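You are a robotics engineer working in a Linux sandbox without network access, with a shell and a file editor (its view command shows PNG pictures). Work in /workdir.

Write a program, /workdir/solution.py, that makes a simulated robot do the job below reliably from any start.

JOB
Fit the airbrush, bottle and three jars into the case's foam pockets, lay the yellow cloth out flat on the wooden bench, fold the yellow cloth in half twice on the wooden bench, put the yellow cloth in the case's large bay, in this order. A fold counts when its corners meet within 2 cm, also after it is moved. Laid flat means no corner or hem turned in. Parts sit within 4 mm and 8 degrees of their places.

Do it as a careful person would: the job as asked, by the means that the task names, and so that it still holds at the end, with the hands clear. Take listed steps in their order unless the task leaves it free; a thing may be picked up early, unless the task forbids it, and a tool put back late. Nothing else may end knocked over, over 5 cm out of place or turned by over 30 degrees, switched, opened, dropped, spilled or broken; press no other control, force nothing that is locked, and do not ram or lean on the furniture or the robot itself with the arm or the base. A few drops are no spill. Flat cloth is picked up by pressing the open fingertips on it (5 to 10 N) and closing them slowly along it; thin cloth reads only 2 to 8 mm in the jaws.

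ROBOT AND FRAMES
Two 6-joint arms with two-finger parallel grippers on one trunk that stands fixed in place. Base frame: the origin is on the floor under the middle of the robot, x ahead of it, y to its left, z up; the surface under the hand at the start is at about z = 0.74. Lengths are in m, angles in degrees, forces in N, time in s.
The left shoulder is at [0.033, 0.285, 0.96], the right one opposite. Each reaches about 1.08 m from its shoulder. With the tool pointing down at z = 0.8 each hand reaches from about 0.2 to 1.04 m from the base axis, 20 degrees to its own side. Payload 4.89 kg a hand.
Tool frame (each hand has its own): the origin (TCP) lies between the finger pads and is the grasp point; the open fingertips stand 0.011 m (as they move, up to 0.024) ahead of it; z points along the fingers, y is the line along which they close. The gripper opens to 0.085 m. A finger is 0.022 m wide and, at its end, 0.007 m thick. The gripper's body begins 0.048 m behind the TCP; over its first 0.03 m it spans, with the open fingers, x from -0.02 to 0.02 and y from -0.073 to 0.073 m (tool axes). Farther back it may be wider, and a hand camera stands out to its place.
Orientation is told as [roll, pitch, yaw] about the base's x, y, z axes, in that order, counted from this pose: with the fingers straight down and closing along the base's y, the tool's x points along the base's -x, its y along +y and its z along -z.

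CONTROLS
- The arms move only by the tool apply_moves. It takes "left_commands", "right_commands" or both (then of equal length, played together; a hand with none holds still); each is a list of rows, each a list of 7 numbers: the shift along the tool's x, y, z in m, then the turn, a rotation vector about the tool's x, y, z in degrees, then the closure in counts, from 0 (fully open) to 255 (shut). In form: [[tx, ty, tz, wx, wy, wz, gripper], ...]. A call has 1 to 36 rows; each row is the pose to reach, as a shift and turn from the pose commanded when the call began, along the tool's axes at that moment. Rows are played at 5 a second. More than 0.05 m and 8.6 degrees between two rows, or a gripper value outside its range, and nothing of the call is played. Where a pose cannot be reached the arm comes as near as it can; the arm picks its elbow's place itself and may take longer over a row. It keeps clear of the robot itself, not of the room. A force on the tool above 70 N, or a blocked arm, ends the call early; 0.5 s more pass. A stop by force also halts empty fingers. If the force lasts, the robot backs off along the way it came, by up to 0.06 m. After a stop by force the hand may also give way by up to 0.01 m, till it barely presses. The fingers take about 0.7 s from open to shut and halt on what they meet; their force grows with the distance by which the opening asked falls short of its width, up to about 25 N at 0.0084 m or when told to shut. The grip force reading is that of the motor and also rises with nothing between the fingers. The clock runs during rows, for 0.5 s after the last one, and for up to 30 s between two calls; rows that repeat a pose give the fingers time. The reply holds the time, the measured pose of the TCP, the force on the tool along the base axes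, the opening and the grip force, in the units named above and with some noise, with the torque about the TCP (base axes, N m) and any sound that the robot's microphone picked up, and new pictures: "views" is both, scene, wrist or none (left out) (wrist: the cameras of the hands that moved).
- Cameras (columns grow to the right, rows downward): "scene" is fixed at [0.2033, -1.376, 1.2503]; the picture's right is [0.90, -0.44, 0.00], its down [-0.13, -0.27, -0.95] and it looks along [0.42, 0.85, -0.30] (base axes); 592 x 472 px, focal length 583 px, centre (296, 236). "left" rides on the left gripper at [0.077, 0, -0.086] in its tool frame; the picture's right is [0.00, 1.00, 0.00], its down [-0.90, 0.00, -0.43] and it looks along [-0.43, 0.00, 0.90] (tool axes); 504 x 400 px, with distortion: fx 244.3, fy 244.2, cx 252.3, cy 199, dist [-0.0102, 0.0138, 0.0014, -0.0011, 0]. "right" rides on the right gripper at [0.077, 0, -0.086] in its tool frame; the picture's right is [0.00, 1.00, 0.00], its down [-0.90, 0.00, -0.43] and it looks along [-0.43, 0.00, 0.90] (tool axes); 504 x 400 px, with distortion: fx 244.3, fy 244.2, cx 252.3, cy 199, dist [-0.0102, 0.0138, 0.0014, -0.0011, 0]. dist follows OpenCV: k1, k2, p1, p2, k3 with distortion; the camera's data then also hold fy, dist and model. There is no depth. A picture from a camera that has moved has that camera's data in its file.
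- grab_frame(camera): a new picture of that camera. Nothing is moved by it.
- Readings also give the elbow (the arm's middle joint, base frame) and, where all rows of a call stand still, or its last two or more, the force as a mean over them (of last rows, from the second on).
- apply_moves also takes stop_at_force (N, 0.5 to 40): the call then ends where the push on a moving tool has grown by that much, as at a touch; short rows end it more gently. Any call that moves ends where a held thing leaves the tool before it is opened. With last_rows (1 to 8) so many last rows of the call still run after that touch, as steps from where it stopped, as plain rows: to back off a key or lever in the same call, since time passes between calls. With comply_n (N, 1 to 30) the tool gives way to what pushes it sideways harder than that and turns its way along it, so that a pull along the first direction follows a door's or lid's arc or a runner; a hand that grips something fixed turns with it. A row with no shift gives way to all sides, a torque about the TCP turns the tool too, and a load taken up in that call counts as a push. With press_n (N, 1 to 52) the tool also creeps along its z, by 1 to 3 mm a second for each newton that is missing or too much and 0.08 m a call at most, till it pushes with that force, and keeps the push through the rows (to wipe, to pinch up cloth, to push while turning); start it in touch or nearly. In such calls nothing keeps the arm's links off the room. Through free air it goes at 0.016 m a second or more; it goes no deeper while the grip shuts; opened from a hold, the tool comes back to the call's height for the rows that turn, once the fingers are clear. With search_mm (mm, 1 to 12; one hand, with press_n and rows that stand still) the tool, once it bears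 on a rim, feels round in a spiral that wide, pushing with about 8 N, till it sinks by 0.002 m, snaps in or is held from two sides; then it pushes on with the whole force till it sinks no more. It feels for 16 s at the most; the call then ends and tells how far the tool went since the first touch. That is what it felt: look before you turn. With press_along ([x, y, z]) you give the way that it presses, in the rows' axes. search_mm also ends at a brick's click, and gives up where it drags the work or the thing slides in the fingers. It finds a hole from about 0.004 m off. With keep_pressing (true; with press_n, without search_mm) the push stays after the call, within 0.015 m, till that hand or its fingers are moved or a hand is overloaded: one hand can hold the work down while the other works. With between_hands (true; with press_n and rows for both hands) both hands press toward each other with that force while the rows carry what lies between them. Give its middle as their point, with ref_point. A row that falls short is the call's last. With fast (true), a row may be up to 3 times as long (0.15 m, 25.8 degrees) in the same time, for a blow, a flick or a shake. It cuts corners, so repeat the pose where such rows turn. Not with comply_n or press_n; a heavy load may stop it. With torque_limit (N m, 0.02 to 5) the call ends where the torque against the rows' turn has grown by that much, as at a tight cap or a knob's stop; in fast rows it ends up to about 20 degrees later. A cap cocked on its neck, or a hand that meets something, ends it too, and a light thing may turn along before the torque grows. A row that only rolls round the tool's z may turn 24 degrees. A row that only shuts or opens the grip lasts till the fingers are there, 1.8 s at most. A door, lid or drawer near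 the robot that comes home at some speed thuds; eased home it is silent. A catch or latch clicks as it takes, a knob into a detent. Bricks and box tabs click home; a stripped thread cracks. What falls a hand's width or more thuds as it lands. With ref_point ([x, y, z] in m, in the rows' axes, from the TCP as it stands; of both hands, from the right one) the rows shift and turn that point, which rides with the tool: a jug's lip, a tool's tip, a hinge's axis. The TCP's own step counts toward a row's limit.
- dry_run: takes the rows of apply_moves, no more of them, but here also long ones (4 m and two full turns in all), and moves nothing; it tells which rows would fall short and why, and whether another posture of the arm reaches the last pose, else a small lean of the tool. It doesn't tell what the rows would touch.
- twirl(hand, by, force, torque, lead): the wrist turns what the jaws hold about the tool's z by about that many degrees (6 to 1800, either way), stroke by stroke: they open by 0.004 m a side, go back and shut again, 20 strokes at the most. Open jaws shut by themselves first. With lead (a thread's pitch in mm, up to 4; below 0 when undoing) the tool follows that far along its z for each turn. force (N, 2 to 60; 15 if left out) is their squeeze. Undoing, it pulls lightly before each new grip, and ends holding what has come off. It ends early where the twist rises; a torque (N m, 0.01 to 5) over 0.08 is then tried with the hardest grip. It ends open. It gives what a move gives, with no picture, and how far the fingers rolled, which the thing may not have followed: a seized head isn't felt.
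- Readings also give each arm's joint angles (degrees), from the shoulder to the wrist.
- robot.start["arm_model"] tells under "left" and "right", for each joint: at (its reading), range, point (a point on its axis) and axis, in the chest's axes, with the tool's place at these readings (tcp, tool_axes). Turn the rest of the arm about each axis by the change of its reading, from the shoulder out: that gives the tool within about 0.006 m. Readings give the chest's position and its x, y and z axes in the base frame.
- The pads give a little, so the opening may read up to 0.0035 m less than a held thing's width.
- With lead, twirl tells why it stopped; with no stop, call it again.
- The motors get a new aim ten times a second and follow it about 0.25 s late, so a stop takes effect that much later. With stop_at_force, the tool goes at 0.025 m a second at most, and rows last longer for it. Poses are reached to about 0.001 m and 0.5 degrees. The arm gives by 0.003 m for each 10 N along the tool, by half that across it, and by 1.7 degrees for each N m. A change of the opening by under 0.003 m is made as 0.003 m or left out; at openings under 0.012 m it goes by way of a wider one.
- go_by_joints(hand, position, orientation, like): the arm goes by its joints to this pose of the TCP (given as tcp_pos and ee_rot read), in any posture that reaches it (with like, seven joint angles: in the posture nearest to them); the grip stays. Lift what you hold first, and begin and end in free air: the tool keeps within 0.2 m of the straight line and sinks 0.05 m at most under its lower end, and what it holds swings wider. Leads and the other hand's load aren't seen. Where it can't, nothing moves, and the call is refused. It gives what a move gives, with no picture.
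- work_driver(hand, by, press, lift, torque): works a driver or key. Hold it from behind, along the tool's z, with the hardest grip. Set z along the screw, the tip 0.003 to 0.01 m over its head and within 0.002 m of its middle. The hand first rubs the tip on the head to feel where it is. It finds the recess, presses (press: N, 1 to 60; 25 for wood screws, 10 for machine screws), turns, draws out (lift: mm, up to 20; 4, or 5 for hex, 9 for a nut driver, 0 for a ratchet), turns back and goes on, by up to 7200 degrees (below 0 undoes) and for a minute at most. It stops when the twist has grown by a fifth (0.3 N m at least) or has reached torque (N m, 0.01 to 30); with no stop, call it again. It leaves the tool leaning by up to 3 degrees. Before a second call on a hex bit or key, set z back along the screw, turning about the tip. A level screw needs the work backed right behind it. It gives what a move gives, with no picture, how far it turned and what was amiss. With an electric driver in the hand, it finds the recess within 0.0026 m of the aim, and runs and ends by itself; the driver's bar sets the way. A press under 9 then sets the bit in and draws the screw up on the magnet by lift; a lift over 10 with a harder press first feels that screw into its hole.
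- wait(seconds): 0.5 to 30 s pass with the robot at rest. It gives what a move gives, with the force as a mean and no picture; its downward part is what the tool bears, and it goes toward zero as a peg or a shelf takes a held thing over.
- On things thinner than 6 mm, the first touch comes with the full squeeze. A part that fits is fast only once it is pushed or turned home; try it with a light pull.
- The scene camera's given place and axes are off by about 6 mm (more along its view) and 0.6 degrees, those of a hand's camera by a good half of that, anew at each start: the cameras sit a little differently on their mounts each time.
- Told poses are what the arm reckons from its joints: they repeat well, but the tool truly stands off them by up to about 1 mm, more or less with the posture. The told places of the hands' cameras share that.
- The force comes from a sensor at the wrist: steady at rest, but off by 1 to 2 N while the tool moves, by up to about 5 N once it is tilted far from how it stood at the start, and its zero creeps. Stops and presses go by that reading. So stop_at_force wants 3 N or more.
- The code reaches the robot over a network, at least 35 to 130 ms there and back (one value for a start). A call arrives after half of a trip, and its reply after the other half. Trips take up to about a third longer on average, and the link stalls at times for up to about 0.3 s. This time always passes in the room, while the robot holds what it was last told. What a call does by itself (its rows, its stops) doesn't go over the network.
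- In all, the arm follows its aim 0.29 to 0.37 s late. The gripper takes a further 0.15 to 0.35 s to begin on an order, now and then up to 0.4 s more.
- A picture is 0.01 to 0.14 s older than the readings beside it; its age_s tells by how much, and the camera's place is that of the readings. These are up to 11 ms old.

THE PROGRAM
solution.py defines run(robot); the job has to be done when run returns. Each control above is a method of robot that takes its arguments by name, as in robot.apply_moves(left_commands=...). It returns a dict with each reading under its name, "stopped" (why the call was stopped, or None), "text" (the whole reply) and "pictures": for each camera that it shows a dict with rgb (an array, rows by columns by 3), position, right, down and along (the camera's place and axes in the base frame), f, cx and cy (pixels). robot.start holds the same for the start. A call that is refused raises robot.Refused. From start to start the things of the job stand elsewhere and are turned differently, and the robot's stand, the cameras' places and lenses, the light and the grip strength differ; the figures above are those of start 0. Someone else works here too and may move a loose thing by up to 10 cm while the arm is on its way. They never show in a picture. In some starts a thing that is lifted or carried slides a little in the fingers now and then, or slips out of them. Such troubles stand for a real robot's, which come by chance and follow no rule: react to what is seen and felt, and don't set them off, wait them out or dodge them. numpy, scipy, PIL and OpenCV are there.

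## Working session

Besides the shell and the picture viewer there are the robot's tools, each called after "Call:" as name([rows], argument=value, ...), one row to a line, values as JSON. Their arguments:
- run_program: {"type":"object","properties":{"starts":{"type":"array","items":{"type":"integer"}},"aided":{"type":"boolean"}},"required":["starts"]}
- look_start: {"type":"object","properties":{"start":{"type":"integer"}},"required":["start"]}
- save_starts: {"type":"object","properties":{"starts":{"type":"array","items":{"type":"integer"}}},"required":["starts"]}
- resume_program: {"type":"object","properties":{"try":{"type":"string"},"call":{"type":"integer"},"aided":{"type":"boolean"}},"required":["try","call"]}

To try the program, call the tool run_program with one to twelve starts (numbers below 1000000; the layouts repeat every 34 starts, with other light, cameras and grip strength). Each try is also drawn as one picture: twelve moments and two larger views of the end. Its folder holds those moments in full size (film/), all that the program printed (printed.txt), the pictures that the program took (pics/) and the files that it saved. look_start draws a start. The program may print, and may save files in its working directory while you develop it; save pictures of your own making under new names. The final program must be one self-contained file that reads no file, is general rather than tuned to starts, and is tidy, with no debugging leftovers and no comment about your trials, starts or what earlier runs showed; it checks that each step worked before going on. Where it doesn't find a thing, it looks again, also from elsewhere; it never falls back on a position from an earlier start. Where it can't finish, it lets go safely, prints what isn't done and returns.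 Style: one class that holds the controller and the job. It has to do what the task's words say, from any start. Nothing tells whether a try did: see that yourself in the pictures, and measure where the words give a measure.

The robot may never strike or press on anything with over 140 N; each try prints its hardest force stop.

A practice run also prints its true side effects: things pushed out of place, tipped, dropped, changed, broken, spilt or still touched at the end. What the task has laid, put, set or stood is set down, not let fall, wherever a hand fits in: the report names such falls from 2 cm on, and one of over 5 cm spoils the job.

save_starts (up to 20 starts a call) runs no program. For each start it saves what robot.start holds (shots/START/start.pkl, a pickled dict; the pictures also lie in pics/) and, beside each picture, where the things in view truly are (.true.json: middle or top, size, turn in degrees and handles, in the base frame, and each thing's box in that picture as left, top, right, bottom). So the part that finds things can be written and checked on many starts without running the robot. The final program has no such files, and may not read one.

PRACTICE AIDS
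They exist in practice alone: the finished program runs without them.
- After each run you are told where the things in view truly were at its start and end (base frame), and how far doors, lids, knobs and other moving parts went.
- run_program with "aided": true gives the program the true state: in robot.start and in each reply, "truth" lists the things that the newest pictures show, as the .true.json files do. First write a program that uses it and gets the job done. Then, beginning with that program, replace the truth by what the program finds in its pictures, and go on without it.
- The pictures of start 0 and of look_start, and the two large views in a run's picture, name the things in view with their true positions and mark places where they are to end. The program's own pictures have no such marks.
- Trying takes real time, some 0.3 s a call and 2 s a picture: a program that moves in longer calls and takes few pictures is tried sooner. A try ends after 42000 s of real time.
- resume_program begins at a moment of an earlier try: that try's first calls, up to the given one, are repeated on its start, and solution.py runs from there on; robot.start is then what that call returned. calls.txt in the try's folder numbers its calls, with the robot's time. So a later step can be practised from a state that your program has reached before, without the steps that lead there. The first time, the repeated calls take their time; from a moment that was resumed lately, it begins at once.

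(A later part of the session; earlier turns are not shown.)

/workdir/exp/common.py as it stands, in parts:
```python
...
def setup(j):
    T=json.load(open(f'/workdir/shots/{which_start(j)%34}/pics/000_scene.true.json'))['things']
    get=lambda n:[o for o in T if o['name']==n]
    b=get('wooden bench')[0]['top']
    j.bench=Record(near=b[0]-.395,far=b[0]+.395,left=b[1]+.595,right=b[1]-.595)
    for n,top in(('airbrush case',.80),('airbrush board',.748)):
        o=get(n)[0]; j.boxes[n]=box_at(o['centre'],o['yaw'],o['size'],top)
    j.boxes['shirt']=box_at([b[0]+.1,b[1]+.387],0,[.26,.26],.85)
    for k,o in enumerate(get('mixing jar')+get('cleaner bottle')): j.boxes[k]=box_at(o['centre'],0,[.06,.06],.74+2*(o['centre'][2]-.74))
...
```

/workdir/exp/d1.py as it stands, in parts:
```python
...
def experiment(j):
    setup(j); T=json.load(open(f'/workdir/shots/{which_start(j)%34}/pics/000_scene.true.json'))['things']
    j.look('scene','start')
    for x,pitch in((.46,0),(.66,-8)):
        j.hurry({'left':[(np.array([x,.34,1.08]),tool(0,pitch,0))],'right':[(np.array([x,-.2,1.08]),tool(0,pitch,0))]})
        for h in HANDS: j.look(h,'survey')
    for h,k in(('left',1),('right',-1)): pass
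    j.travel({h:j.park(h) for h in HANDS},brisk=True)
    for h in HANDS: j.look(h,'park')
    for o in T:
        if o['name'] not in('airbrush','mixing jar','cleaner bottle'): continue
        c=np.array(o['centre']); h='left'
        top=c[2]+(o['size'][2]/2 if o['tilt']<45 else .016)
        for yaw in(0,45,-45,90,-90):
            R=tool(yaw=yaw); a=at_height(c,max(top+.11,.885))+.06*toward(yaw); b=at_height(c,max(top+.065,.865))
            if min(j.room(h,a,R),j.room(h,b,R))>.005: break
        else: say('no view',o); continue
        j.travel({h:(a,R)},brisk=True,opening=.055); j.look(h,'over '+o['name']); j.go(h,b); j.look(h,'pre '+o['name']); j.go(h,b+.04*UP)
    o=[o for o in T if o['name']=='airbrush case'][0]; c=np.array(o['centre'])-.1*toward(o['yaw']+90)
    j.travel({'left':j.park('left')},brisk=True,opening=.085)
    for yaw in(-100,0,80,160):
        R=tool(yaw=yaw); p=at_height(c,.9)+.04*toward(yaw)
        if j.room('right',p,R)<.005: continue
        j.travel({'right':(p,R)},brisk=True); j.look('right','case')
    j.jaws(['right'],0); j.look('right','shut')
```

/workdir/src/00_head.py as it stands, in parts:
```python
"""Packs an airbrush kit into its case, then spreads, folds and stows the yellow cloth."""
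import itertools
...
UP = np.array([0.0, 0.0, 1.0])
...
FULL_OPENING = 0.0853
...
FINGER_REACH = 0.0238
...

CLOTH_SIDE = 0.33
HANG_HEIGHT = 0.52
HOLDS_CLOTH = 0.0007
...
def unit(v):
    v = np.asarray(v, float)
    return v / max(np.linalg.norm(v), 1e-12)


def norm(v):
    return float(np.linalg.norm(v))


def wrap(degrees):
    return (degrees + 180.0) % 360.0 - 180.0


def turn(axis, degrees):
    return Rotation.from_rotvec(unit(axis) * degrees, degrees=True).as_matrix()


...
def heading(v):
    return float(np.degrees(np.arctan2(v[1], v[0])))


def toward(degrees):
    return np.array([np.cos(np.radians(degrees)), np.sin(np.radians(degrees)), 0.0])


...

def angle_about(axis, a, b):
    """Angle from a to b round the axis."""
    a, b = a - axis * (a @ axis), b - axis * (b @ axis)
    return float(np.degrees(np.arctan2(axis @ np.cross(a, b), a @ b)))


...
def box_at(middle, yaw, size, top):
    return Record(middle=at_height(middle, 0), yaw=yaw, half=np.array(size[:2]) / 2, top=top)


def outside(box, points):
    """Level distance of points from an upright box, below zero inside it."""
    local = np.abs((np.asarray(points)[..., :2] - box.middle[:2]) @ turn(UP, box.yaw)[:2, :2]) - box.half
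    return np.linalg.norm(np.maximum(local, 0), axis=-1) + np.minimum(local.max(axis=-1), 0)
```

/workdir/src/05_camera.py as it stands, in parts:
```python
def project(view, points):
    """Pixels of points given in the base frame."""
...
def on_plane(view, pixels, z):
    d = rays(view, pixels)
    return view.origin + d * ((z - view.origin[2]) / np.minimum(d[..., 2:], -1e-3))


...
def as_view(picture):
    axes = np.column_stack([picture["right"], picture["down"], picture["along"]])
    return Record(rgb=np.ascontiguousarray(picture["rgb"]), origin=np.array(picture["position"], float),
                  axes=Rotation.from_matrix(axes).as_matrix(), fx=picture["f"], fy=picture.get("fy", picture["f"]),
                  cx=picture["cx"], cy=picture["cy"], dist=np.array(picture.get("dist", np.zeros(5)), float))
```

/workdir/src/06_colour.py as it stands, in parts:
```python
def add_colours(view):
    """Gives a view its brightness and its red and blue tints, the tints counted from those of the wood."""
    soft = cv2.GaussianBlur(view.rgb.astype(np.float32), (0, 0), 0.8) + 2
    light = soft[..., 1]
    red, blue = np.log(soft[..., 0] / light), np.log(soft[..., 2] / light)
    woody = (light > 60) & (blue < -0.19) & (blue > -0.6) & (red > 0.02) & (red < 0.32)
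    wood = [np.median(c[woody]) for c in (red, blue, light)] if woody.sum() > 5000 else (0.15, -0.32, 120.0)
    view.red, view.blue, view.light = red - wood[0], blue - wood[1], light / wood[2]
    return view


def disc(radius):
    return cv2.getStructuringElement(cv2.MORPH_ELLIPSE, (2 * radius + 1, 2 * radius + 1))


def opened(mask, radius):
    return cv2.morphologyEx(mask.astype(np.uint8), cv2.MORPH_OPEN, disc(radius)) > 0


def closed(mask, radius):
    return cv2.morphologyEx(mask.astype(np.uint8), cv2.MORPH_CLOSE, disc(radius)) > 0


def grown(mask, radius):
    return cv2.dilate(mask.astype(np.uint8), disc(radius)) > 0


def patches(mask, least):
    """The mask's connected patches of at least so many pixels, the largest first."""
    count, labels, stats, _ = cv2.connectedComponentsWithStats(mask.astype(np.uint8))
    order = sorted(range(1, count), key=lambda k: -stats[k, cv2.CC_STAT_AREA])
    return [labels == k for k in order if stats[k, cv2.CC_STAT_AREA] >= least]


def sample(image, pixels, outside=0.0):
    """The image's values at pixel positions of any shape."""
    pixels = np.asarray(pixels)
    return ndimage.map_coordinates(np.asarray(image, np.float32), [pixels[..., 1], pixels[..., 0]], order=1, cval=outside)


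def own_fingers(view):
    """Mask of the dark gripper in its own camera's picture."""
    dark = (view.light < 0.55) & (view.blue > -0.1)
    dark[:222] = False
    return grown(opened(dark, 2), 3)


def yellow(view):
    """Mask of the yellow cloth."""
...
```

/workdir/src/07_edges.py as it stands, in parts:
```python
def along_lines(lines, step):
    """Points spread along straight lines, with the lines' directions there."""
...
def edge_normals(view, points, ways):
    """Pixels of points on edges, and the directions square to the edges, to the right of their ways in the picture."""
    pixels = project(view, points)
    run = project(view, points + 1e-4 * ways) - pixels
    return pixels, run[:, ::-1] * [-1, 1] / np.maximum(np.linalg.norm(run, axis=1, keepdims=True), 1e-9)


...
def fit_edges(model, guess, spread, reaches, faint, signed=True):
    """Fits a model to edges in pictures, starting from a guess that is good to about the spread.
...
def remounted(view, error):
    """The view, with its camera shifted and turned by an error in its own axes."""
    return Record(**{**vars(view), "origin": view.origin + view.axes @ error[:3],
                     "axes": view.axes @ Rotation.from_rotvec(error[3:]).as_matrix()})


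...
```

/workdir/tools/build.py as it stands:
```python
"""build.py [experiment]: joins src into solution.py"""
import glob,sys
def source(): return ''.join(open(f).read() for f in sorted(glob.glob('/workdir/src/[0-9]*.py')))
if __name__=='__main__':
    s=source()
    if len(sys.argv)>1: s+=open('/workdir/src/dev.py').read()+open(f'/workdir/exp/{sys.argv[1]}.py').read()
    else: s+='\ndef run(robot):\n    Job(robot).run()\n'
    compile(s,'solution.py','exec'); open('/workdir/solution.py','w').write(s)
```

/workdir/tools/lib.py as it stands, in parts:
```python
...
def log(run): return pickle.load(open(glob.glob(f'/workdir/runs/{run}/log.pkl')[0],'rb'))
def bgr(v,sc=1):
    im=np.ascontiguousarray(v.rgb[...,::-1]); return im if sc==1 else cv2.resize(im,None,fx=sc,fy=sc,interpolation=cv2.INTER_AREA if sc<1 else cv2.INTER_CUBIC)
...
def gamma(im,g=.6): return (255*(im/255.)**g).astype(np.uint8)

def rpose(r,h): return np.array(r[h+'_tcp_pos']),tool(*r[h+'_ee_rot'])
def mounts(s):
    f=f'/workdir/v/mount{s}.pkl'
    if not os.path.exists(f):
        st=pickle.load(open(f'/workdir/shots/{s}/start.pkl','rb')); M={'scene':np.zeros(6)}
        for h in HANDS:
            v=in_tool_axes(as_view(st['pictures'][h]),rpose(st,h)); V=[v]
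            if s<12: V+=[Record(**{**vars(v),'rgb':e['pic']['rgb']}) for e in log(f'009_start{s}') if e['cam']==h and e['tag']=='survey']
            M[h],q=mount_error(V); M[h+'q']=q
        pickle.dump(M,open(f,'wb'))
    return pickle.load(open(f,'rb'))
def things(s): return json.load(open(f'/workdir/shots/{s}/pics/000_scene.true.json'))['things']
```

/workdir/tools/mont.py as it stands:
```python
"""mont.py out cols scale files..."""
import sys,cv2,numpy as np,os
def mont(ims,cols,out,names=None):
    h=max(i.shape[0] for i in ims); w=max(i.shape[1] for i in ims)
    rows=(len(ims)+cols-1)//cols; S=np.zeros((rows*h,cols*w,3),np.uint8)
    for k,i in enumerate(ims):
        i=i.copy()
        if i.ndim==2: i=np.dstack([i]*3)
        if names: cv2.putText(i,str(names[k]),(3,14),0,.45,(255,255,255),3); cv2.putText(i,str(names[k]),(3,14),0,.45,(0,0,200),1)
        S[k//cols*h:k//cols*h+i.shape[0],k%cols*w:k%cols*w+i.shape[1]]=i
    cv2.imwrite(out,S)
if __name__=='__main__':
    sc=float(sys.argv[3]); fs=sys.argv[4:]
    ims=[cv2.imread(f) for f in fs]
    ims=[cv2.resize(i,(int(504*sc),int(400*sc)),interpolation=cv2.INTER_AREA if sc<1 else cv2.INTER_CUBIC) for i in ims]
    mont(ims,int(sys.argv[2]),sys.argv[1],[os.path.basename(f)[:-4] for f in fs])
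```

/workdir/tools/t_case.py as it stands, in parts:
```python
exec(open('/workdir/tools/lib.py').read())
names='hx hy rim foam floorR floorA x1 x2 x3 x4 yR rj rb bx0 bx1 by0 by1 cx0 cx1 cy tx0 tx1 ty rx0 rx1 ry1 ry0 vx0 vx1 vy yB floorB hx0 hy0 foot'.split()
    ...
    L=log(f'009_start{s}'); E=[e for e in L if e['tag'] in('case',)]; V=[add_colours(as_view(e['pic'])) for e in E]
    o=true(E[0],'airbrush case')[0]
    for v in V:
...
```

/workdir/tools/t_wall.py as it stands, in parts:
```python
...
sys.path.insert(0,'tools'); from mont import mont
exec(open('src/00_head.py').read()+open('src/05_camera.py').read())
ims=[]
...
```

View /workdir/v/a.png

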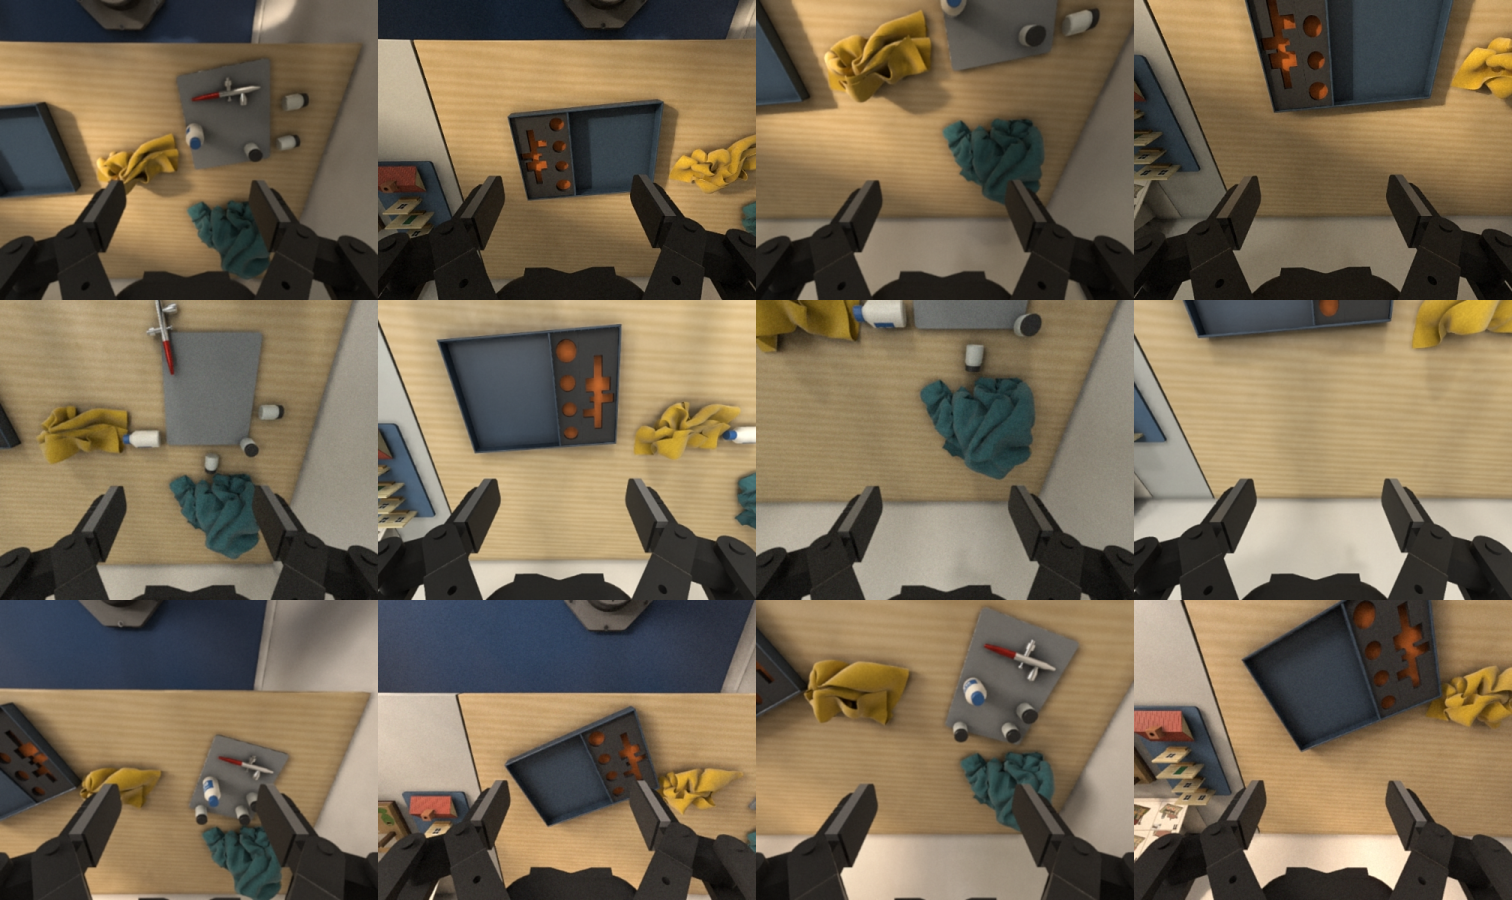

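```bash
cd /workdir && python3 - <<'E'
s=open('src/00_head.py').read()
s=s.replace("CLOTH_SIDE = 0.33\n",'''BENCH_SIZE = (0.79, 1.19)
BOARD_SIZE = (0.2, 0.24, 0.008)
MAP_STEP = 0.004

# The case in its own axes: the origin under its middle, the large bay toward +y.
CASE_SIZE = (0.2386, 0.3426, 0.0315)
BAY_MIDDLE, BAY_SIZE = np.array([0.0, 0.066, 0.004]), (0.232, 0.204)
FOAM_TOP, POCKET_FLOOR = 0.0245, 0.0135
ROUND_POCKETS = [(0.0838, -0.0677, 0.0199), (0.0239, -0.0657, 0.0164), (-0.0319, -0.0657, 0.0164), (-0.0877, -0.0657, 0.0164)]
AIRBRUSH_POCKET = np.array([
    (-81.7, -138), (-81.7, -121.2), (-52.7, -121.2), (-52.7, -95.8), (-33.1, -95.8), (-33.1, -121.2), (-18.6, -121.2),
    (-18.6, -111.4), (-7, -111.4), (-7, -121.2), (3.1, -121.2), (3.1, -103.7), (30.8, -103.7), (30.8, -121.2),
    (71.8, -121.2), (71.8, -138), (30.8, -138), (30.8, -155.5), (3.1, -155.5), (3.1, -138), (-3, -138), (-3, -163.5),
    (-22.9, -163.5), (-22.9, -138)]) / 1000

CLOTH_SIDE = 0.33
''')
open('src/00_head.py','w').write(s)

s=open('src/06_colour.py').read()
a=s.index('def add_colours'); b=s.index('def disc')
s=s[:a]+'''def add_colours(view, wood=None):
    """Gives a view its brightness and its red and blue tints, all counted from those of the wood."""
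    soft = cv2.GaussianBlur(view.rgb.astype(np.float32), (0, 0), 0.8) + 2
    light = soft[..., 1]
    red, blue = np.log(soft[..., 0] / light), np.log(soft[..., 2] / light)
    if wood is None:
        woody = (light > 60) & (blue < -0.17) & (blue > -0.6) & (red > 0.02) & (red < 0.32)
        wood = [float(np.median(c[woody])) for c in (red, blue, light)] if woody.sum() > 5000 else (0.15, -0.32, 120.0)
    view.wood, view.red, view.blue, view.light = wood, red - wood[0], blue - wood[1], light / wood[2]
    woody = tinted(view, "wood") > 0.7
    if woody.sum() > 5000:
        view.light /= np.median(view.light[woody])
    view.seen = np.ones(light.shape, bool)
    return view


def tinted(view, name):
    """How well each pixel has a tint, from 0 to 1."""
    red, blue, red_spread, blue_spread = {
        "wood": (0, 0, 0.08, 0.15), "grey": (-0.14, 0.27, 0.12, 0.17), "blue": (-0.7, 0.73, 0.38, 0.32),
        "red": (1.3, 0.05, 0.75, 0.4), "orange": (0.48, -0.5, 0.27, 0.42), "case": (-0.3, 0.47, 0.16, 0.16),
        "teal": (-0.62, 0.3, 0.33, 0.15)}[name]
    return np.exp(-(((view.red - red) / red_spread) ** 2 + ((view.blue - blue) / blue_spread) ** 2) ** 2)


def hide(view, bodies):
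    """Marks what convex bodies, each given by its corners, cover in a view."""
    cover = np.zeros(view.seen.shape, np.uint8)
    for corners in bodies:
        if np.min((corners - view.origin) @ view.axes[:, 2]) > 0.01:
            cv2.fillConvexPoly(cover, cv2.convexHull(np.clip(project(view, corners), -3000, 3000).astype(np.int32)), 1)
    view.seen &= cover == 0


def gripper_bodies(opening):
    """The gripper as convex bodies in tool axes, a little larger than it is."""
    half, ahead = max(opening, 0) / 2, finger_reach(opening)
    block = lambda x, ys, zs: np.array(list(itertools.product((-x, x), ys, zs)))
    pad = block(0.0125, (half - 0.0015, half + 0.0145), (ahead - 0.04, ahead + 0.0015))
    link = np.vstack([block(0.021, (half + 0.002, half + 0.034), (ahead - 0.05, ahead - 0.042)), block(0.021, (0.004, 0.05), (-0.068,))])
    palm = np.vstack([block(0.013, (-0.016, 0.016), (-0.048,)), block(0.03, (-0.03, 0.03), (-0.066,))])
    return [palm] + [body * [1, side, 1] for body in (pad, link) for side in (1, -1)]


'''+s[b:]
s=s.replace('''def own_fingers(view):
    """Mask of the dark gripper in its own camera's picture."""
    dark = (view.light < 0.55) & (view.blue > -0.1)
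    dark[:222] = False
    return grown(opened(dark, 2), 3)


''','')
open('src/06_colour.py','w').write(s)
s=open('src/00_head.py').read()
s=s.replace('def angle_about','''def finger_reach(opening):
    """How far the fingertips stand ahead of the TCP."""
    return float(np.interp(opening, [0, 0.02, 0.04, 0.055, 0.07, FULL_OPENING], [FINGER_REACH, 0.0237, 0.0225, 0.0202, 0.0165, 0.011]))


def angle_about''')
open('src/00_head.py','w').write(s)
E
cat > src/08_things.py <<'E'
def from_above(views, mark, z, grid):
    """The mean, over the views, of what mark gives for each pixel, on a level grid; NaN where none of them sees it."""
    points = grid + z * UP
    total, weights = 0.0, 0.0
    for view in views:
        pixels, line = project(view, points), points - view.origin
        weight = (sample(view.seen, pixels) > 0.99) * (line @ view.axes[:, 2] > 0.02) * (line[..., 2] ** 2 / (line ** 2).sum(axis=-1)) ** 3
        total, weights = total + weight * sample(mark(view), pixels), weights + weight
    return np.where(weights > 0.01, total / np.maximum(weights, 1e-6), np.nan)


def best_match(maps, stencils, yaws, grid):
    """Where and how turned stencils, functions of level points, fit maps on a grid best; also the fit, up to 1."""
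    offsets = np.stack(np.mgrid[-60:61, -60:61], axis=-1) * MAP_STEP
    best = (-np.inf,)
    for yaw in yaws:
        kernels = [stencil(*(offsets @ turn(UP, yaw)[:2, :2]).T).T.astype(np.float32) for stencil in stencils]
        score = sum(cv2.filter2D(np.nan_to_num(m).astype(np.float32), -1, k, borderType=cv2.BORDER_CONSTANT) for m, k in zip(maps, kernels))
        fit = score.max() / sum(np.maximum(k, 0).sum() for k in kernels)
        if fit > best[0]:
            best = (fit, grid[np.unravel_index(score.argmax(), score.shape)], yaw)
    return best


def within(x, y, size, margin=0.0):
    return (np.abs(x) < size[0] / 2 + margin) & (np.abs(y) < size[1] / 2 + margin)


def framed(size):
    """A stencil that is 1 on a rectangle and -1 on a frame round it."""
    return lambda x, y: 2.0 * within(x, y, size) - within(x, y, size, 0.02)


def find_bench(views, top):
    grid = np.stack(np.mgrid[0:1.5:MAP_STEP, -0.9:1.0:MAP_STEP, 0:1], axis=-1)[:, :, 0]
    wood = np.nan_to_num(from_above(views, lambda view: tinted(view, "wood") - 0.3, top, grid))
    score = cv2.blur(wood, tuple(int(side / MAP_STEP) for side in BENCH_SIZE[::-1]), borderType=cv2.BORDER_CONSTANT)
    middle, half = grid[np.unravel_index(score.argmax(), score.shape)], np.array(BENCH_SIZE) / 2
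    bench = Record(near=middle[0] - half[0], far=middle[0] + half[0], right=middle[1] - half[1], left=middle[1] + half[1])
    bench.grid = np.stack(np.mgrid[bench.near:bench.far:MAP_STEP, bench.right:bench.left:MAP_STEP, 0:1], axis=-1)[:, :, 0]
    return bench


def find_board(views, top, grid):
    grey = from_above(views, lambda view: tinted(view, "grey") * (view.light > 0.42) - 0.5 * tinted(view, "wood"), top + 0.008, grid)
    fit, middle, yaw = best_match([grey], [framed(BOARD_SIZE)], range(0, 180, 3), grid)
    return box_at(middle, yaw, BOARD_SIZE, top + BOARD_SIZE[2]) if fit > 0.35 else None


def find_heap(views, mark, top, height, grid):
    """A box round the largest patch of one colour."""
    found = patches(closed(np.nan_to_num(from_above(views, mark, top + 0.02, grid)) > 0.4, 2), 150)
    if not found:
        return None
    middle, size, yaw = cv2.minAreaRect((1000 * grid[found[0]][:, :2]).astype(np.float32))
    return box_at(np.array(middle) / 1000, yaw, np.array(size) / 1000, top + height)


def spot_case(views, top, grid):
    """The case's place and turn to a centimetre and a few degrees, or None."""
    dull = lambda view: np.maximum(tinted(view, "case"), tinted(view, "grey")) * (view.light < 0.68)
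    maps = [from_above(views, lambda view: np.maximum(dull(view), tinted(view, "orange")) - 0.5 * tinted(view, "wood"), top + 0.024, grid),
            from_above(views, lambda view: tinted(view, "case") - tinted(view, "grey") - tinted(view, "orange"), top + 0.02, grid)]
    halves = lambda x, y: 0.5 * within(x, y, CASE_SIZE) * np.sign(y - BAY_MIDDLE[1] + BAY_SIZE[1] / 2)
    fit, middle, yaw = best_match(maps, [framed(CASE_SIZE), halves], range(0, 360, 4), grid)
    return np.array([middle[0], middle[1], yaw]) if fit > 0.3 else None


def case_outline(eye):
    """The edges, seen from the eye, where the case meets the bench and the foam meets the pockets' floors."""
    corners = np.array([(-1, -1), (1, -1), (1, 1), (-1, 1)]) * CASE_SIZE[:2] / 2
    circles = [[(x, y) + radius * toward(-a)[:2] / 0.994 for a in range(0, 360, 15)] for x, y, radius in ROUND_POCKETS]
    points, ways = [], []
    for loop, step, low, high in [(corners, 0.008, 0, CASE_SIZE[2])] + [(p, 0.004, POCKET_FLOOR, FOAM_TOP) for p in circles + [AIRBRUSH_POCKET]]:
        loop = np.c_[loop, np.zeros(len(loop))]
        p, w = along_lines(np.stack([loop, np.roll(loop, -1, axis=0)], axis=1), step)
        p[:, 2] = np.where(((eye - p) * np.cross(w, UP)).sum(axis=1) > 0, low, high)
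        points.append(p)
        ways.append(w)
    return np.vstack(points), np.vstack(ways)


def fit_case(views, top, guess, reaches):
    """The case's place and turn, to under a millimetre, and the share of its edges in view that were found."""
    frame = lambda x: (np.array([x[0], x[1], top]), turn(UP, x[2]))
    p, R = frame(guess)
    outlines = [case_outline(R.T @ (view.origin - p)) for view in views]
    images = [np.where(view.seen, cv2.GaussianBlur(view.rgb[..., 0] - view.rgb[..., 2].astype(np.float32), (0, 0), 0.6), np.nan) for view in views]

    def model(x):
        p, R = frame(x)
        return [(view, image, p + points @ R.T, ways @ R.T) for view, image, (points, ways) in zip(views, images, outlines)]

    fit = fit_edges(model, guess, [0.01, 0.01, 4], reaches, faint=4)
    in_view = sum((sample(view.seen, project(view, points)) > 0.99).sum() for view, _, points, _ in model(fit.numbers))
    return fit.numbers, fit.hits.sum() / (in_view + 20)


E
cat > src/09_parts.py <<'E'
def solid(origin, axis, *profile):
    """A body of revolution; each row of the profile gives a height and a radius, in mm, and the colour from there on."""
    axis = np.array(axis, float)
    first = unit(np.cross(axis, [0.3, 0.5, 0.8]))
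    return Record(origin=np.array(origin) / 1000, axes=np.column_stack([first, np.cross(axis, first), axis]),
                  profile=np.array([row[:2] for row in profile]) / 1000, colours=[row[2] for row in profile])


JAR = Record(name="jar", mark="dark", mark_at=np.array([0, 0, 0.042]), mark_size=0.024, radius=0.016, length=0.046, solids=[
    solid((0, 0, 0), UP, (0, 0, "white"), (0, 14, "white"), (2, 16, "white"), (32, 16, "white"), (36, 14.7, "dark"),
          (45, 14.7, "dark"), (46, 13.7, "dark"), (46, 0, None))])
BOTTLE = Record(name="bottle", mark="blue", mark_at=np.array([0, 0, 0.078]), mark_size=0.02, radius=0.0195, length=0.084, solids=[
    solid((0, 0, 0), UP, (0, 0, "white"), (0, 16.5, "white"), (3, 19.5, "white"), (55, 19.5, "white"), (68.5, 10.8, "blue"),
          (83, 10.8, "blue"), (84, 9.8, "blue"), (84, 0, None))])
AIRBRUSH = Record(name="airbrush", mark="red", mark_at=np.array([0.042, 0, 0]), mark_size=0.03, radius=0.007, length=0.15, solids=[
    solid((0, 0, 0), (1, 0, 0), (-75, 0, "chrome"), (-75, 2, "chrome"), (-52, 6.2, "chrome"), (14.5, 6.2, "red"), (35, 5.9, "red"),
          (57, 4.6, "red"), (74, 2.6, "red"), (75, 0, None)),
    solid((-37.3, 0, 0), (0, 1, 0), (6, 3.3, "chrome"), (21, 7.2, "chrome"), (33, 7.2, "chrome"), (33, 0, None)),
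    solid((-7.3, 0, 0), (0, -1, 0), (6, 4.8, "chrome"), (16, 4.8, "chrome"), (16, 7, "chrome"), (25.5, 7, "chrome"),
          (25.5, 3.7, "chrome"), (32, 3.7, "chrome"), (32, 0, None))])
RING = np.array([toward(a) for a in range(0, 360, 15)])


def part_outline(kind, eye):
    """The edges of a part that are seen from the eye, by colour: points, and ways that have the colour on their right."""
    found = []
    for body in kind.solids:
        e = body.axes.T @ (eye - body.origin)
        (h, r), runs = body.profile.T, np.diff(body.profile, axis=0)
        bands = runs / np.linalg.norm(runs, axis=1, keepdims=True)
        faces = bands[:, :1] * (RING @ e - r[:-1, None]) - bands[:, 1:] * (e[2] - h[:-1, None]) > 0
        edges = []
        for k, (up, out) in enumerate(bands):
            for end, other, sign in ((k, k - 1, 1), (k + 1, k + 1, -1)):
                if 0 <= other < len(bands):
                    ring = RING[faces[k] & (~faces[other] | (body.colours[other] != body.colours[k]))][::1 if r[end] > 0.01 else 2]
                    edges.append((k, r[end] * ring + h[end] * UP, ring[:, [1, 0, 2]] * [-1, 1, 0], sign * (out * ring + up * UP)))
            cosine = (up * r[k] + out * (e[2] - h[k])) / max(up * norm(e[:2]), 1e-9)
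            count = int(runs[k, 0] / 0.003)
            if count and abs(cosine) < 1:
                t = (np.arange(count)[:, None] + 0.5) / count
                for side in (1, -1):
                    ray = toward(heading(e) + side * np.degrees(np.arccos(cosine)))
                    edges.append((k, (r[k] + t * runs[k, 1]) * ray + (h[k] + t * runs[k, 0]) * UP,
                                  np.tile(out * ray + up * UP, (count, 1)), np.tile(out * UP - up * ray, (count, 1))))
        points, ways, inward = (np.vstack([edge[n] for edge in edges]) for n in (1, 2, 3))
        ways *= np.sign((np.cross(points - e, ways) * inward).sum(axis=1, keepdims=True))
        found.append((body.origin + points @ body.axes.T, ways @ body.axes.T,
                      np.concatenate([np.full(len(edge[1]), body.colours[edge[0]], "U6") for edge in edges])))
    points, ways, colours = (np.concatenate(column) for column in zip(*found))
    sight = points[:, None] + np.arange(0.004, 0.08, 0.004)[:, None] * unit(eye - points.mean(axis=0))
    clear = np.ones(len(points), bool)
    for body in kind.solids:
        x, y, z = ((sight - body.origin) @ body.axes).T
        clear &= ~(np.hypot(x, y) < np.interp(z, *body.profile.T, left=0, right=0) - 0.0015).any(axis=0)
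    return {colour: (points[clear & (colours == colour)], ways[clear & (colours == colour)]) for colour in np.unique(colours[clear])}


def add_marks(view):
    """Gives a view, for each of the parts' colours, an image that is high on it, and one that tells where it may be."""
    if not hasattr(view, "marks"):
        red, green, blue = (cv2.GaussianBlur(view.rgb.astype(np.float32), (0, 0), 0.6) / view.wood[2]).transpose(2, 0, 1)
        grey = tinted(view, "grey") ** 0.3
        marks = {"dark": (-1.5 * green, grey * (view.light < 0.7)), "white": (blue, grey * (view.light > 0.45)), "chrome": (green, grey),
                 "blue": (1.3 * (blue - red), tinted(view, "blue") ** 0.3), "red": (1.5 * (red - green), tinted(view, "red") ** 0.3)}
        view.marks = {name: (np.where(view.seen, level, np.nan), likely) for name, (level, likely) in marks.items()}
    return view


def pick(image, pixels):
    """The image's values at the nearest pixels; NaN outside it."""
    column, row = np.moveaxis(np.rint(pixels).astype(int), -1, 0)
    inside = (row >= 0) & (row < image.shape[0]) & (column >= 0) & (column < image.shape[1])
    return np.where(inside, image[row * inside, column * inside], np.nan)


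def part_scores(kind, views, places, R):
    """How well the views show a part, turned as given, at each of several places; 1 at best."""
    sums, counts = {}, {}
    for view in views:
        middle = places.mean(axis=0)
        wide = max(1.5, 0.002 * view.fx / norm(view.origin - middle))
        for colour, (points, ways) in part_outline(kind, R.T @ (view.origin - middle)).items():
            level, likely = view.marks[colour]
            across = wide * edge_normals(view, middle + points @ R.T, ways @ R.T)[1]
            pixels = project(view, places[:, None] + points @ R.T)
            step = pick(level, pixels + across) - pick(level, pixels - across)
            good = np.clip((np.abs(step) if colour == "chrome" else step) / 0.2, -0.5, 1) * pick(likely, pixels + across)
            sums[colour] = sums.get(colour, 0) + np.nansum(good, axis=1)
            counts[colour] = counts.get(colour, 0) + np.isfinite(good).sum(axis=1)
    whole = sum(sums.values()) / (sum(counts.values()) + 6)
    return np.minimum(whole, (sums.get(kind.mark, 0) / (counts.get(kind.mark, 0) + 3) + whole) / 2)


def mark_spots(kind, view, top):
    """Pixels at which a view shows a patch like the part's lid, cap or handle, the most telling first."""
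    if kind is JAR:
        image = tinted(view, "grey") ** 0.5 * np.clip((0.62 - view.light) / 0.25, 0, 1)
    else:
        image = tinted(view, kind.mark)
    size = 0.3 * kind.mark_size * view.fx / (view.origin[2] - top)
    image = (image * view.seen).astype(np.float32)
    blobs = cv2.GaussianBlur(image, (0, 0), 0.7 * size) - cv2.GaussianBlur(image, (0, 0), 2.2 * size)
    peaks = np.argwhere((blobs > 0.08) & (blobs == ndimage.maximum_filter(blobs, int(4 * size) | 1)))
    return peaks[np.argsort(-blobs[tuple(peaks.T)])][:, ::-1].astype(float)


def resting_turns(kind):
    """The ways in which a part may rest, each with the height of its origin over what it rests on."""
    if kind is AIRBRUSH:
        return [(turn(UP, yaw) @ turn([1, 0, 0], roll), kind.radius) for yaw in range(0, 360, 6) for roll in (0, 180)]
    lying = [(turn(UP, yaw) @ turn([0, 1, 0], 90), kind.radius) for yaw in range(0, 360, 10)]
    return lying + [(np.eye(3), 0.0)]


def refine_part(kind, views, p, R, spread=(0.004, 0.004, 0.004, 2.0)):
    """Fits a part's pose to the edges in the views."""
    centre = kind.mark_at / 2
    for reaches in ((4, 2), (2, 2)):
        outlines = [(view, part_outline(kind, R.T @ (view.origin - p))) for view in views]
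        middle, axes = p + R @ centre, R

        def pose(x):
            turned = Rotation.from_rotvec(x[3:], degrees=True).as_matrix() @ axes
            return middle + x[:3] - turned @ centre, turned

        def model(x):
            q, S = pose(x)
            return [(view, view.marks[colour][0], q + points @ S.T, ways @ S.T)
                    for view, outline in outlines for colour, (points, ways) in outline.items()]

        p, R = pose(fit_edges(model, np.zeros(6), [*spread, spread[3], 6.0], reaches, faint=0.05).numbers)
    return Record(kind=kind, p=p, R=R, score=float(part_scores(kind, views, p[None], R)[0]))


def middle_of(part):
    return part.p + part.R[:, 2] * (0 if part.kind is AIRBRUSH else part.kind.length / 2)


def find_parts(kind, views, top, wanted):
    """All parts of a kind that the views show at places that are wanted, the surest first."""
    views = [add_marks(view) for view in views]
    around = np.stack(np.mgrid[-3:4, -3:4, 0:1], axis=-1).reshape(-1, 3) * (0.003 if kind is AIRBRUSH else 0.002)
    parts = []
    for view in views:
        spots = [px for px in mark_spots(kind, view, top) if wanted(on_plane(view, px, top + 0.03))][:8]
        for pixel in spots:
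            if any(norm(project(view, part.p + part.R @ kind.mark_at) - pixel) < 6 and part.score > 0.6 for part in parts):
                continue
            guesses = []
            for R, height in resting_turns(kind):
                mark = on_plane(view, pixel, top + 0.004 + height + (R @ kind.mark_at)[2])
                scores = part_scores(kind, [view], mark - R @ kind.mark_at + around, R)
                guesses.append((scores.max(), mark + around[scores.argmax()], R))
            best = None
            for _, mark, R in sorted(guesses, key=lambda guess: -guess[0])[:3] + guesses[-1:]:
                line = (view.origin - mark) / (view.origin[2] - mark[2])
                places = (mark - R @ kind.mark_at + np.arange(-0.004, 0.046, 0.003)[:, None, None] * line + around[::2] / 2).reshape(-1, 3)
                scores = part_scores(kind, views, places, R) - 0.5 * (places[:, 2] - places[:, 2].min())
                if best is None or scores.max() > best[0]:
                    best = (scores.max(), places[scores.argmax()], R)
            if best[0] > 0.25:
                parts.append(refine_part(kind, views, *best[1:]))
    kept = []
    for part in sorted(parts, key=lambda part: -part.score):
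        if part.score > 0.35 and all(norm(middle_of(part) - middle_of(other)) > 0.028 for other in kept):
            kept.append(part)
    return kept


E
cat >> tools/lib.py <<'E'
def cview(e,s):
    v=add_colours(remounted(as_view(e['pic']),mounts(s%34)[e['cam']] if s<24 else np.zeros(6))); h=e['cam']
    if h!='scene':
        p,R=rpose(e['reading'],h); hide(v,[p+b@R.T for b in gripper_bodies(e['reading'][h+'_gripper_width'])])
    return v
def draw_part(im,v,part,col=(0,255,0),sc=1):
    for c,(P,W) in part_outline(part.kind,part.R.T@(v.origin-part.p)).items():
        for p in (project(v,part.p+P@part.R.T)+.5)*sc-.5: cv2.circle(im,tuple(np.round(np.clip(p,-9,3000)).astype(int).tolist()),0,col,-1)
E
cat > tools/t_survey.py <<'E'
exec(open('/workdir/tools/lib.py').read()); import time
KIND={'airbrush':AIRBRUSH,'mixing jar':JAR,'cleaner bottle':BOTTLE}; ims=[]
for s in map(int,sys.argv[1:]):
    t=time.time(); L=log(f'009_start{s}'); V=[cview(e,s) for e in L if e['tag']=='survey']; T=things(s); get=lambda n:[o for o in T if o['name']==n]
    b=find_bench(V,.74); B=get('wooden bench')[0]['top']; bo=find_board(V,.74,b.grid); o=get('airbrush board')[0]; c=spot_case(V,.74,b.grid); c2,q=fit_case(V,.74,c,(6,4,2,2)); oc=get('airbrush case')[0]; tc=np.r_[oc['centre'][:2],oc['yaw']]
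    sh=find_heap(V,lambda v:tinted(v,'teal'),.74,.1,b.grid); f=lambda d:np.r_[d[:2]*1e3,wrap(d[2])].round(1)
    print(s,'bench',np.round([b.near+.395-B[0],b.left-.595-B[1]],3),'board',((bo.middle-o['centre'])[:2]*1e3).round(0),(bo.yaw-o['yaw']+90)%180-90,'case',f(c-tc),f(c2-tc),round(q,2),'shirt',(sh.middle-B)[:2].round(2),sh.half.round(2),'t %.1f'%(time.time()-t))
    cb=box_at(c2[:2],c2[2],CASE_SIZE,0); out=''
    for n,k in KIND.items():
        for p in find_parts(k,V,.74,lambda q:b.near<q[0]<b.far and b.right<q[1]<b.left and outside(cb,q)>0):
            d=[middle_of(p)-o['centre'] for o in get(n)]; i=np.argmin(np.linalg.norm(d,axis=1))
            out+=f" {k.name[0]} {p.score:.2f} {(d[i]*1e3).round(0).astype(int)} {np.degrees(np.arccos(p.R[2,2])):.0f}/{get(n)[i]['tilt']};"
    print('  ',out.replace('[ ','[').replace('  ',' '),'t %.1f'%(time.time()-t))
E
(python3 tools/t_survey.py 0 1 2 3 4 5 > /tmp/o1 2>&1 &  python3 tools/t_survey.py 6 7 8 9 10 11 > /tmp/o2 2>&1; wait); cat /tmp/o1 /tmp/o2
```

```text
0 bench [-0.003 -0.009] board [2. 2.] 1.0 case [1. 2. 1.] [-0.5  0.8  0.4] 0.71 shirt [0.16 0.4 ] [0.18 0.11] t 2.0
    a 0.84 [4 3 -6] 2/2; j 0.69 [2 1 0] 1/0; j 0.53 [2 1 -1] 1/0; j 0.49 [-94 -34 18] 91/0; j 0.45 [-1 5 10] 90/90; j 0.43 [-71 -26 -14] 90/0; b 0.62 [1 1 0] 92/90; t 10.4
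1 bench [-0.005  0.001] board [2. 1.] 1.0 case [-1. -6. -1.] [-1.2 -3.   0.6] 0.72 shirt [0.14 0.4 ] [0.16 0.11] t 1.8
    a 0.89 [1 2 -9] 1/2; j 0.76 [0 -1 0] 1/0; j 0.64 [1 -1 -1] 90/90; j 0.46 [-11 -119  3] 90/90; b 0.77 [1 0 -1] 0/0; t 7.5
2 bench [ 0.007 -0.001] board [4. 0.] 0.0 case [-2.  1.  0.] [-2.8  0.7  0.2] 0.71 shirt [0.15 0.4 ] [0.17 0.11] t 1.7
    a 0.59 [-5 -3 -8] 0/10; j 0.67 [2 -1 -2] 88/90; j 0.66 [2 -1 -1] 1/0; j 0.59 [1 -2 0] 89/90; b 0.54 [2 -2 -1] 90/90; t 7.5
3 bench [-0.003 -0.009] board [-1. -1.] 1.0 case [ 2. -1.  2.] [-0.4 -1.2  0.2] 0.69 shirt [0.15 0.4 ] [0.18 0.11] t 1.7
    a 0.86 [0 1 -4] 2/2; j 0.74 [-6 -4 22] 1/0; j 0.59 [0 -2 0] 1/0; j 0.51 [-78 22 -15] 90/0; j 0.41 [-94 48 -13] 89/0; j 0.37 [-1 -1 1] 89/91; b 0.71 [0 -2 1] 91/90; t 9.2
4 bench [-0.001 -0.003] board [-0. -2.] 0.0 case [-0. -2.  0.] [ 0.9 -0.9 -0. ] 0.72 shirt [0.15 0.4 ] [0.18 0.11] t 1.6
    a 0.86 [2 -2 0] 0/2; j 0.77 [1 -3 0] 1/0; j 0.61 [1 -2 1] 90/90; j 0.58 [1 -4 0] 89/90; j 0.44 [-69 -39 -13] 90/0; b 0.53 [-1 -2 4] 91/90; b 0.42 [-27 19 13] 90/90; t 8.0
5 bench [-0.005 -0.001] board [-1.  0.] 1.0 case [2. 3. 3.] [1.8 1.9 0. ] 0.56 shirt [0.13 0.4 ] [0.18 0.11] t 1.8
    a 0.86 [1 1 -2] 1/2; j 0.78 [0 -2 2] 1/0; j 0.78 [1 -1 -3] 1/0; j 0.61 [1 -2 -4] 1/0; j 0.44 [-62 19 -4] 90/0; j 0.41 [-92 -8 -16] 90/0; b 0.83 [-1 -1 0] 1/0; t 7.7
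6 bench [-0.005  0.001] board [ 2. -2.] -1.0 case [ 2.  4. -1.] [ 0.1  0.2 -0.2] 0.7 shirt [0.17 0.4 ] [0.19 0.11] t 1.5
    a 0.89 [2 0 2] 1/2; j 0.77 [3 0 -1] 1/0; j 0.63 [1 0 3] 88/90; j 0.51 [-99 -77 -17] 90/0; j 0.46 [-91 -34 -21] 91/0; j 0.43 [-69 -53 -11] 90/0; j 0.42 [2 0 0] 88/88; b 0.88 [2 -1 1] 0/0; t 8.4
7 bench [-0.005  0.001] board [-4. -2.] 0.0 case [-0. -1.  1.] [ 0.  -1.7 -0.3] 0.63 shirt [0.16 0.41] [0.19 0.11] t 1.9
    a 0.89 [-1 0 -1] 1/2; j 0.73 [-3 -2 3] 1/0; j 0.71 [-1 0 0] 1/0; j 0.66 [-1 0 0] 88/90; j 0.47 [-74 88 -18] 91/0; j 0.40 [-92 61 -21] 91/0; b 0.64 [-1 1 -2] 90/90; t 9.6
8 bench [-0.001 -0.005] board [-3.  2.] 0.0 case [-0. -1.  1.] [-3.5  0.6 -0.3] 0.66 shirt [0.14 0.4 ] [0.17 0.11] t 1.7
    a 0.69 [-5 1 -4] 0/11; j 0.63 [-4 -1 10] 1/0; j 0.59 [-3 1 0] 89/90; j 0.52 [-2 1 -1] 89/90; j 0.40 [109 -78 13] 91/0; j 0.35 [-111 -147  0] 90/0; b 0.79 [-2 1 -1] 1/0; t 7.9
9 bench [-0.003  0.001] board [-1. -1.] 0.0 case [ 3. -6.  1.] [ 1.4 -2.1  0.2] 0.66 shirt [0.16 0.41] [0.19 0.11] t 1.9
    a 0.89 [-2 1 -2] 1/2; j 0.76 [-4 -3 8] 1/0; j 0.61 [-3 -4 2] 90/90; j 0.59 [-4 -3 19] 1/0; j 0.48 [-87 60 -15] 90/0; b 0.63 [-1 -1 0] 90/90; t 7.5
10 bench [-0.005 -0.003] board [ 1. -3.] 1.0 case [1. 5. 0.] [-1.  -0.2 -0.5] 0.62 shirt [0.16 0.4 ] [0.19 0.11] t 1.8
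    a 0.87 [0 1 -2] 0/2; j 0.72 [1 -4 -1] 90/90; j 0.65 [0 -1 0] 1/0; j 0.53 [-105 104 -10] 89/0; j 0.45 [-78 118 39] 0/0; j 0.43 [-83 135 -17] 90/0; j 0.38 [-58 118 -9] 89/0; j 0.36 [-83 75 -20] 89/0; b 0.81 [1 -1 -2] 0/0; t 8.8
11 bench [-0.003 -0.007] board [ 2. -3.] 1.0 case [1. 2. 1.] [ 0.2 -1.3 -0.4] 0.79 shirt [0.14 0.39] [0.16 0.11] t 1.8
    a 0.87 [0 -2 -5] 0/2; j 0.59 [1 -3 -1] 2/0; j 0.59 [1 -2 0] 88/90; j 0.53 [-153 -39  14] 90/0; j 0.53 [1 -2 0] 1/0; j 0.52 [-108 155  0] 90/90; j 0.48 [-132 142  17] 90/90; b 0.83 [2 -1 -4] 0/0; t 8.2
```

```bash
cd /workdir && rm -f v/a.png; cat > tools/t_close.py <<'E'
exec(open('/workdir/tools/lib.py').read()); import time
KIND={'airbrush':AIRBRUSH,'mixing jar':JAR,'cleaner bottle':BOTTLE}; ims=[]
for s in map(int,sys.argv[2:]):
    t=time.time(); L=log(f'009_start{s}'); out=''
    for i,e in enumerate(L):
        if not e['tag'].startswith('over'): continue
        n=e['tag'][5:]; k=KIND[n]; V=[cview(e,s),cview(L[i+1],s)]; at=np.array(L[i+1]['reading']['left_tcp_pos'])
        o=min([o for o in things(s) if o['name']==n],key=lambda o:norm((o['centre']-at)[:2]))
        P=find_parts(k,V,.74,lambda q:norm((q-at)[:2])<.08)
        if not P: out+=f' {k.name[0]} NONE;'; continue
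        p=min(P,key=lambda p:norm(middle_of(p)-o['centre'])); yaw=wrap(heading(p.R[:,0])-o['yaw']) if k is AIRBRUSH else 0
        out+=f" {k.name[0]} {p.score:.2f}{[round(q.score,2) for q in P if q is not p] or ''} {((middle_of(p)-o['centre'])*1e3).round(1)} {np.degrees(np.arccos(p.R[2,2])):.0f}/{o['tilt']} {round(yaw,1) or ''};"
        if p.score<.62:
          for v in V:
            im=gamma(bgr(v,2),.7); draw_part(im,v,p,sc=2); c=np.clip((project(v,middle_of(p))*2).astype(int),110,690); ims.append(im[c[1]-110:c[1]+110,c[0]-110:c[0]+110])
    print(s,out.replace('[ ','[').replace('  ',' ').replace('0.','.'),'t %.1f'%(time.time()-t))
pickle.dump(ims,open(f'/tmp/ims{sys.argv[1]}.pkl','wb'))
E
(python3 tools/t_close.py 1 0 1 2 3 4 5 > /tmp/o1 2>&1 &  python3 tools/t_close.py 2 6 7 8 9 10 11 > /tmp/o2 2>&1; wait); cat /tmp/o1 /tmp/o2; python3 -c "
exec(open('tools/lib.py').read()); ims=pickle.load(open('/tmp/ims1.pkl','rb'))+pickle.load(open('/tmp/ims2.pkl','rb')); mont(ims[:18],6,'v/a.png')"
```

```text
0  a .91 [.6 1.8 -.9] 1/2 ; j .69 [1.1 1.2 .5] 89/90 ; j .52 [.7 .3 2.2] 0/0 ; j .52[.45] [.8 .7 1.9] 0/0 ; b .74[.4] [.3 .5 .5] 90/90 ; t 4.2
1  a .93 [.1 .5 -.5] 1/2 -.3; j .70 [.8 -.3 -. ] 88/90 ; j .57 [-.6 -.6 2.5] 1/0 ; b .77 [.8 .4 1.2] 0/0 ; t 2.0
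2  a .68 [-.7 -1. -2. ] 1/10 -.8; j .56 [.6 -.3 1.4] 1/0 ; j .76 [1. -.3 .8] 91/90 ; b .77 [.9 -.7 .2] 90/90 ; t 2.0
3  a .89 [.1 1. .9] 1/2 ; j .65 [.2 -.4 2.2] 1/0 ; j .53 [.1 .5 -.2] 89/91 ; j .56[.5] [-.5 -.3 2.4] 1/0 ; b .77 [.1 -.3 3. ] 92/90 ; t 4.4
4  a .91 [1.2 -.6 -.4] 1/2 .2; j .76 [.4 -.1 .8] 89/90 ; j .55[.48, .44, .44] [.7 -1.2 2.3] 1/0 ; b .71[.4] [.8 -1.2 1.3] 90/90 ; t 3.5
5  a .92 [1.3 .1 -2.5] 1/2 -.1; j .56[.81] [.1 .2 2.9] 2/0 ; j .60 [-.7 .  2.5] 1/0 ; j .53[.65] [-.6 .3 2.1] 1/0 ; b .84 [-.3 -.4 1.4] 0/0 ; t 4.0
6  a .88 [1.2 1.2 -.3] 1/2 ; j .60 [.8 -.7 2.4] 1/0 ; j .62 [1.2 1.2 -. ] 90/88 ; j .80 [1. -.4 .9] 90/90 ; b .87 [.8 -.7 1.5] 0/0 ; t 3.4
7  a .87 [.  .6 -.5] 0/2 .1; j .62 [-.8 .1 2.8] 1/0 ; j .78 [-.4 .6 .6] 87/90 ; j .58 [-.7 -.1 2.7] 1/0 ; b .78 [-.3 .6 1.1] 91/90 ; t 3.8
8  a .63 [.6 .5 -8. ] 1/11 -.7; j .61 [-1.5 .5 3. ] 1/0 ; j .75 [-.9 .8 1.2] 89/90 ; b .79 [-.6 .5 2.1] 0/0 ; t 2.9
9  a .92 [-.3 1.4 -.2] 1/2 .5; j .55 [-1.3 .4 2.9] 1/0 ; j .56 [-.7 .2 4. ] 0/0 ; b .75 [.2 .4 1.5] 90/90 ; t 2.9
10  a .89 [.5 1.2 -.2] 0/2 -.7; j .86 [.4 -.6 -2.7] 87/90 ; j .58 [-.1 -.4 2.8] 1/0 ; b .84 [.3 -.9 1.7] 0/0 ; t 3.0
11  a .92 [.6 -.1 -.3] 0/2 .1; j .46 [-.2 -1.  3. ] 0/0 ; j .49 [-.1 -1.3 2.8] 1/0 ; j .75 [1. -.2 1. ] 90/90 ; b .76 [.4 -.9 1.7] 0/0 ; t 3.0
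```

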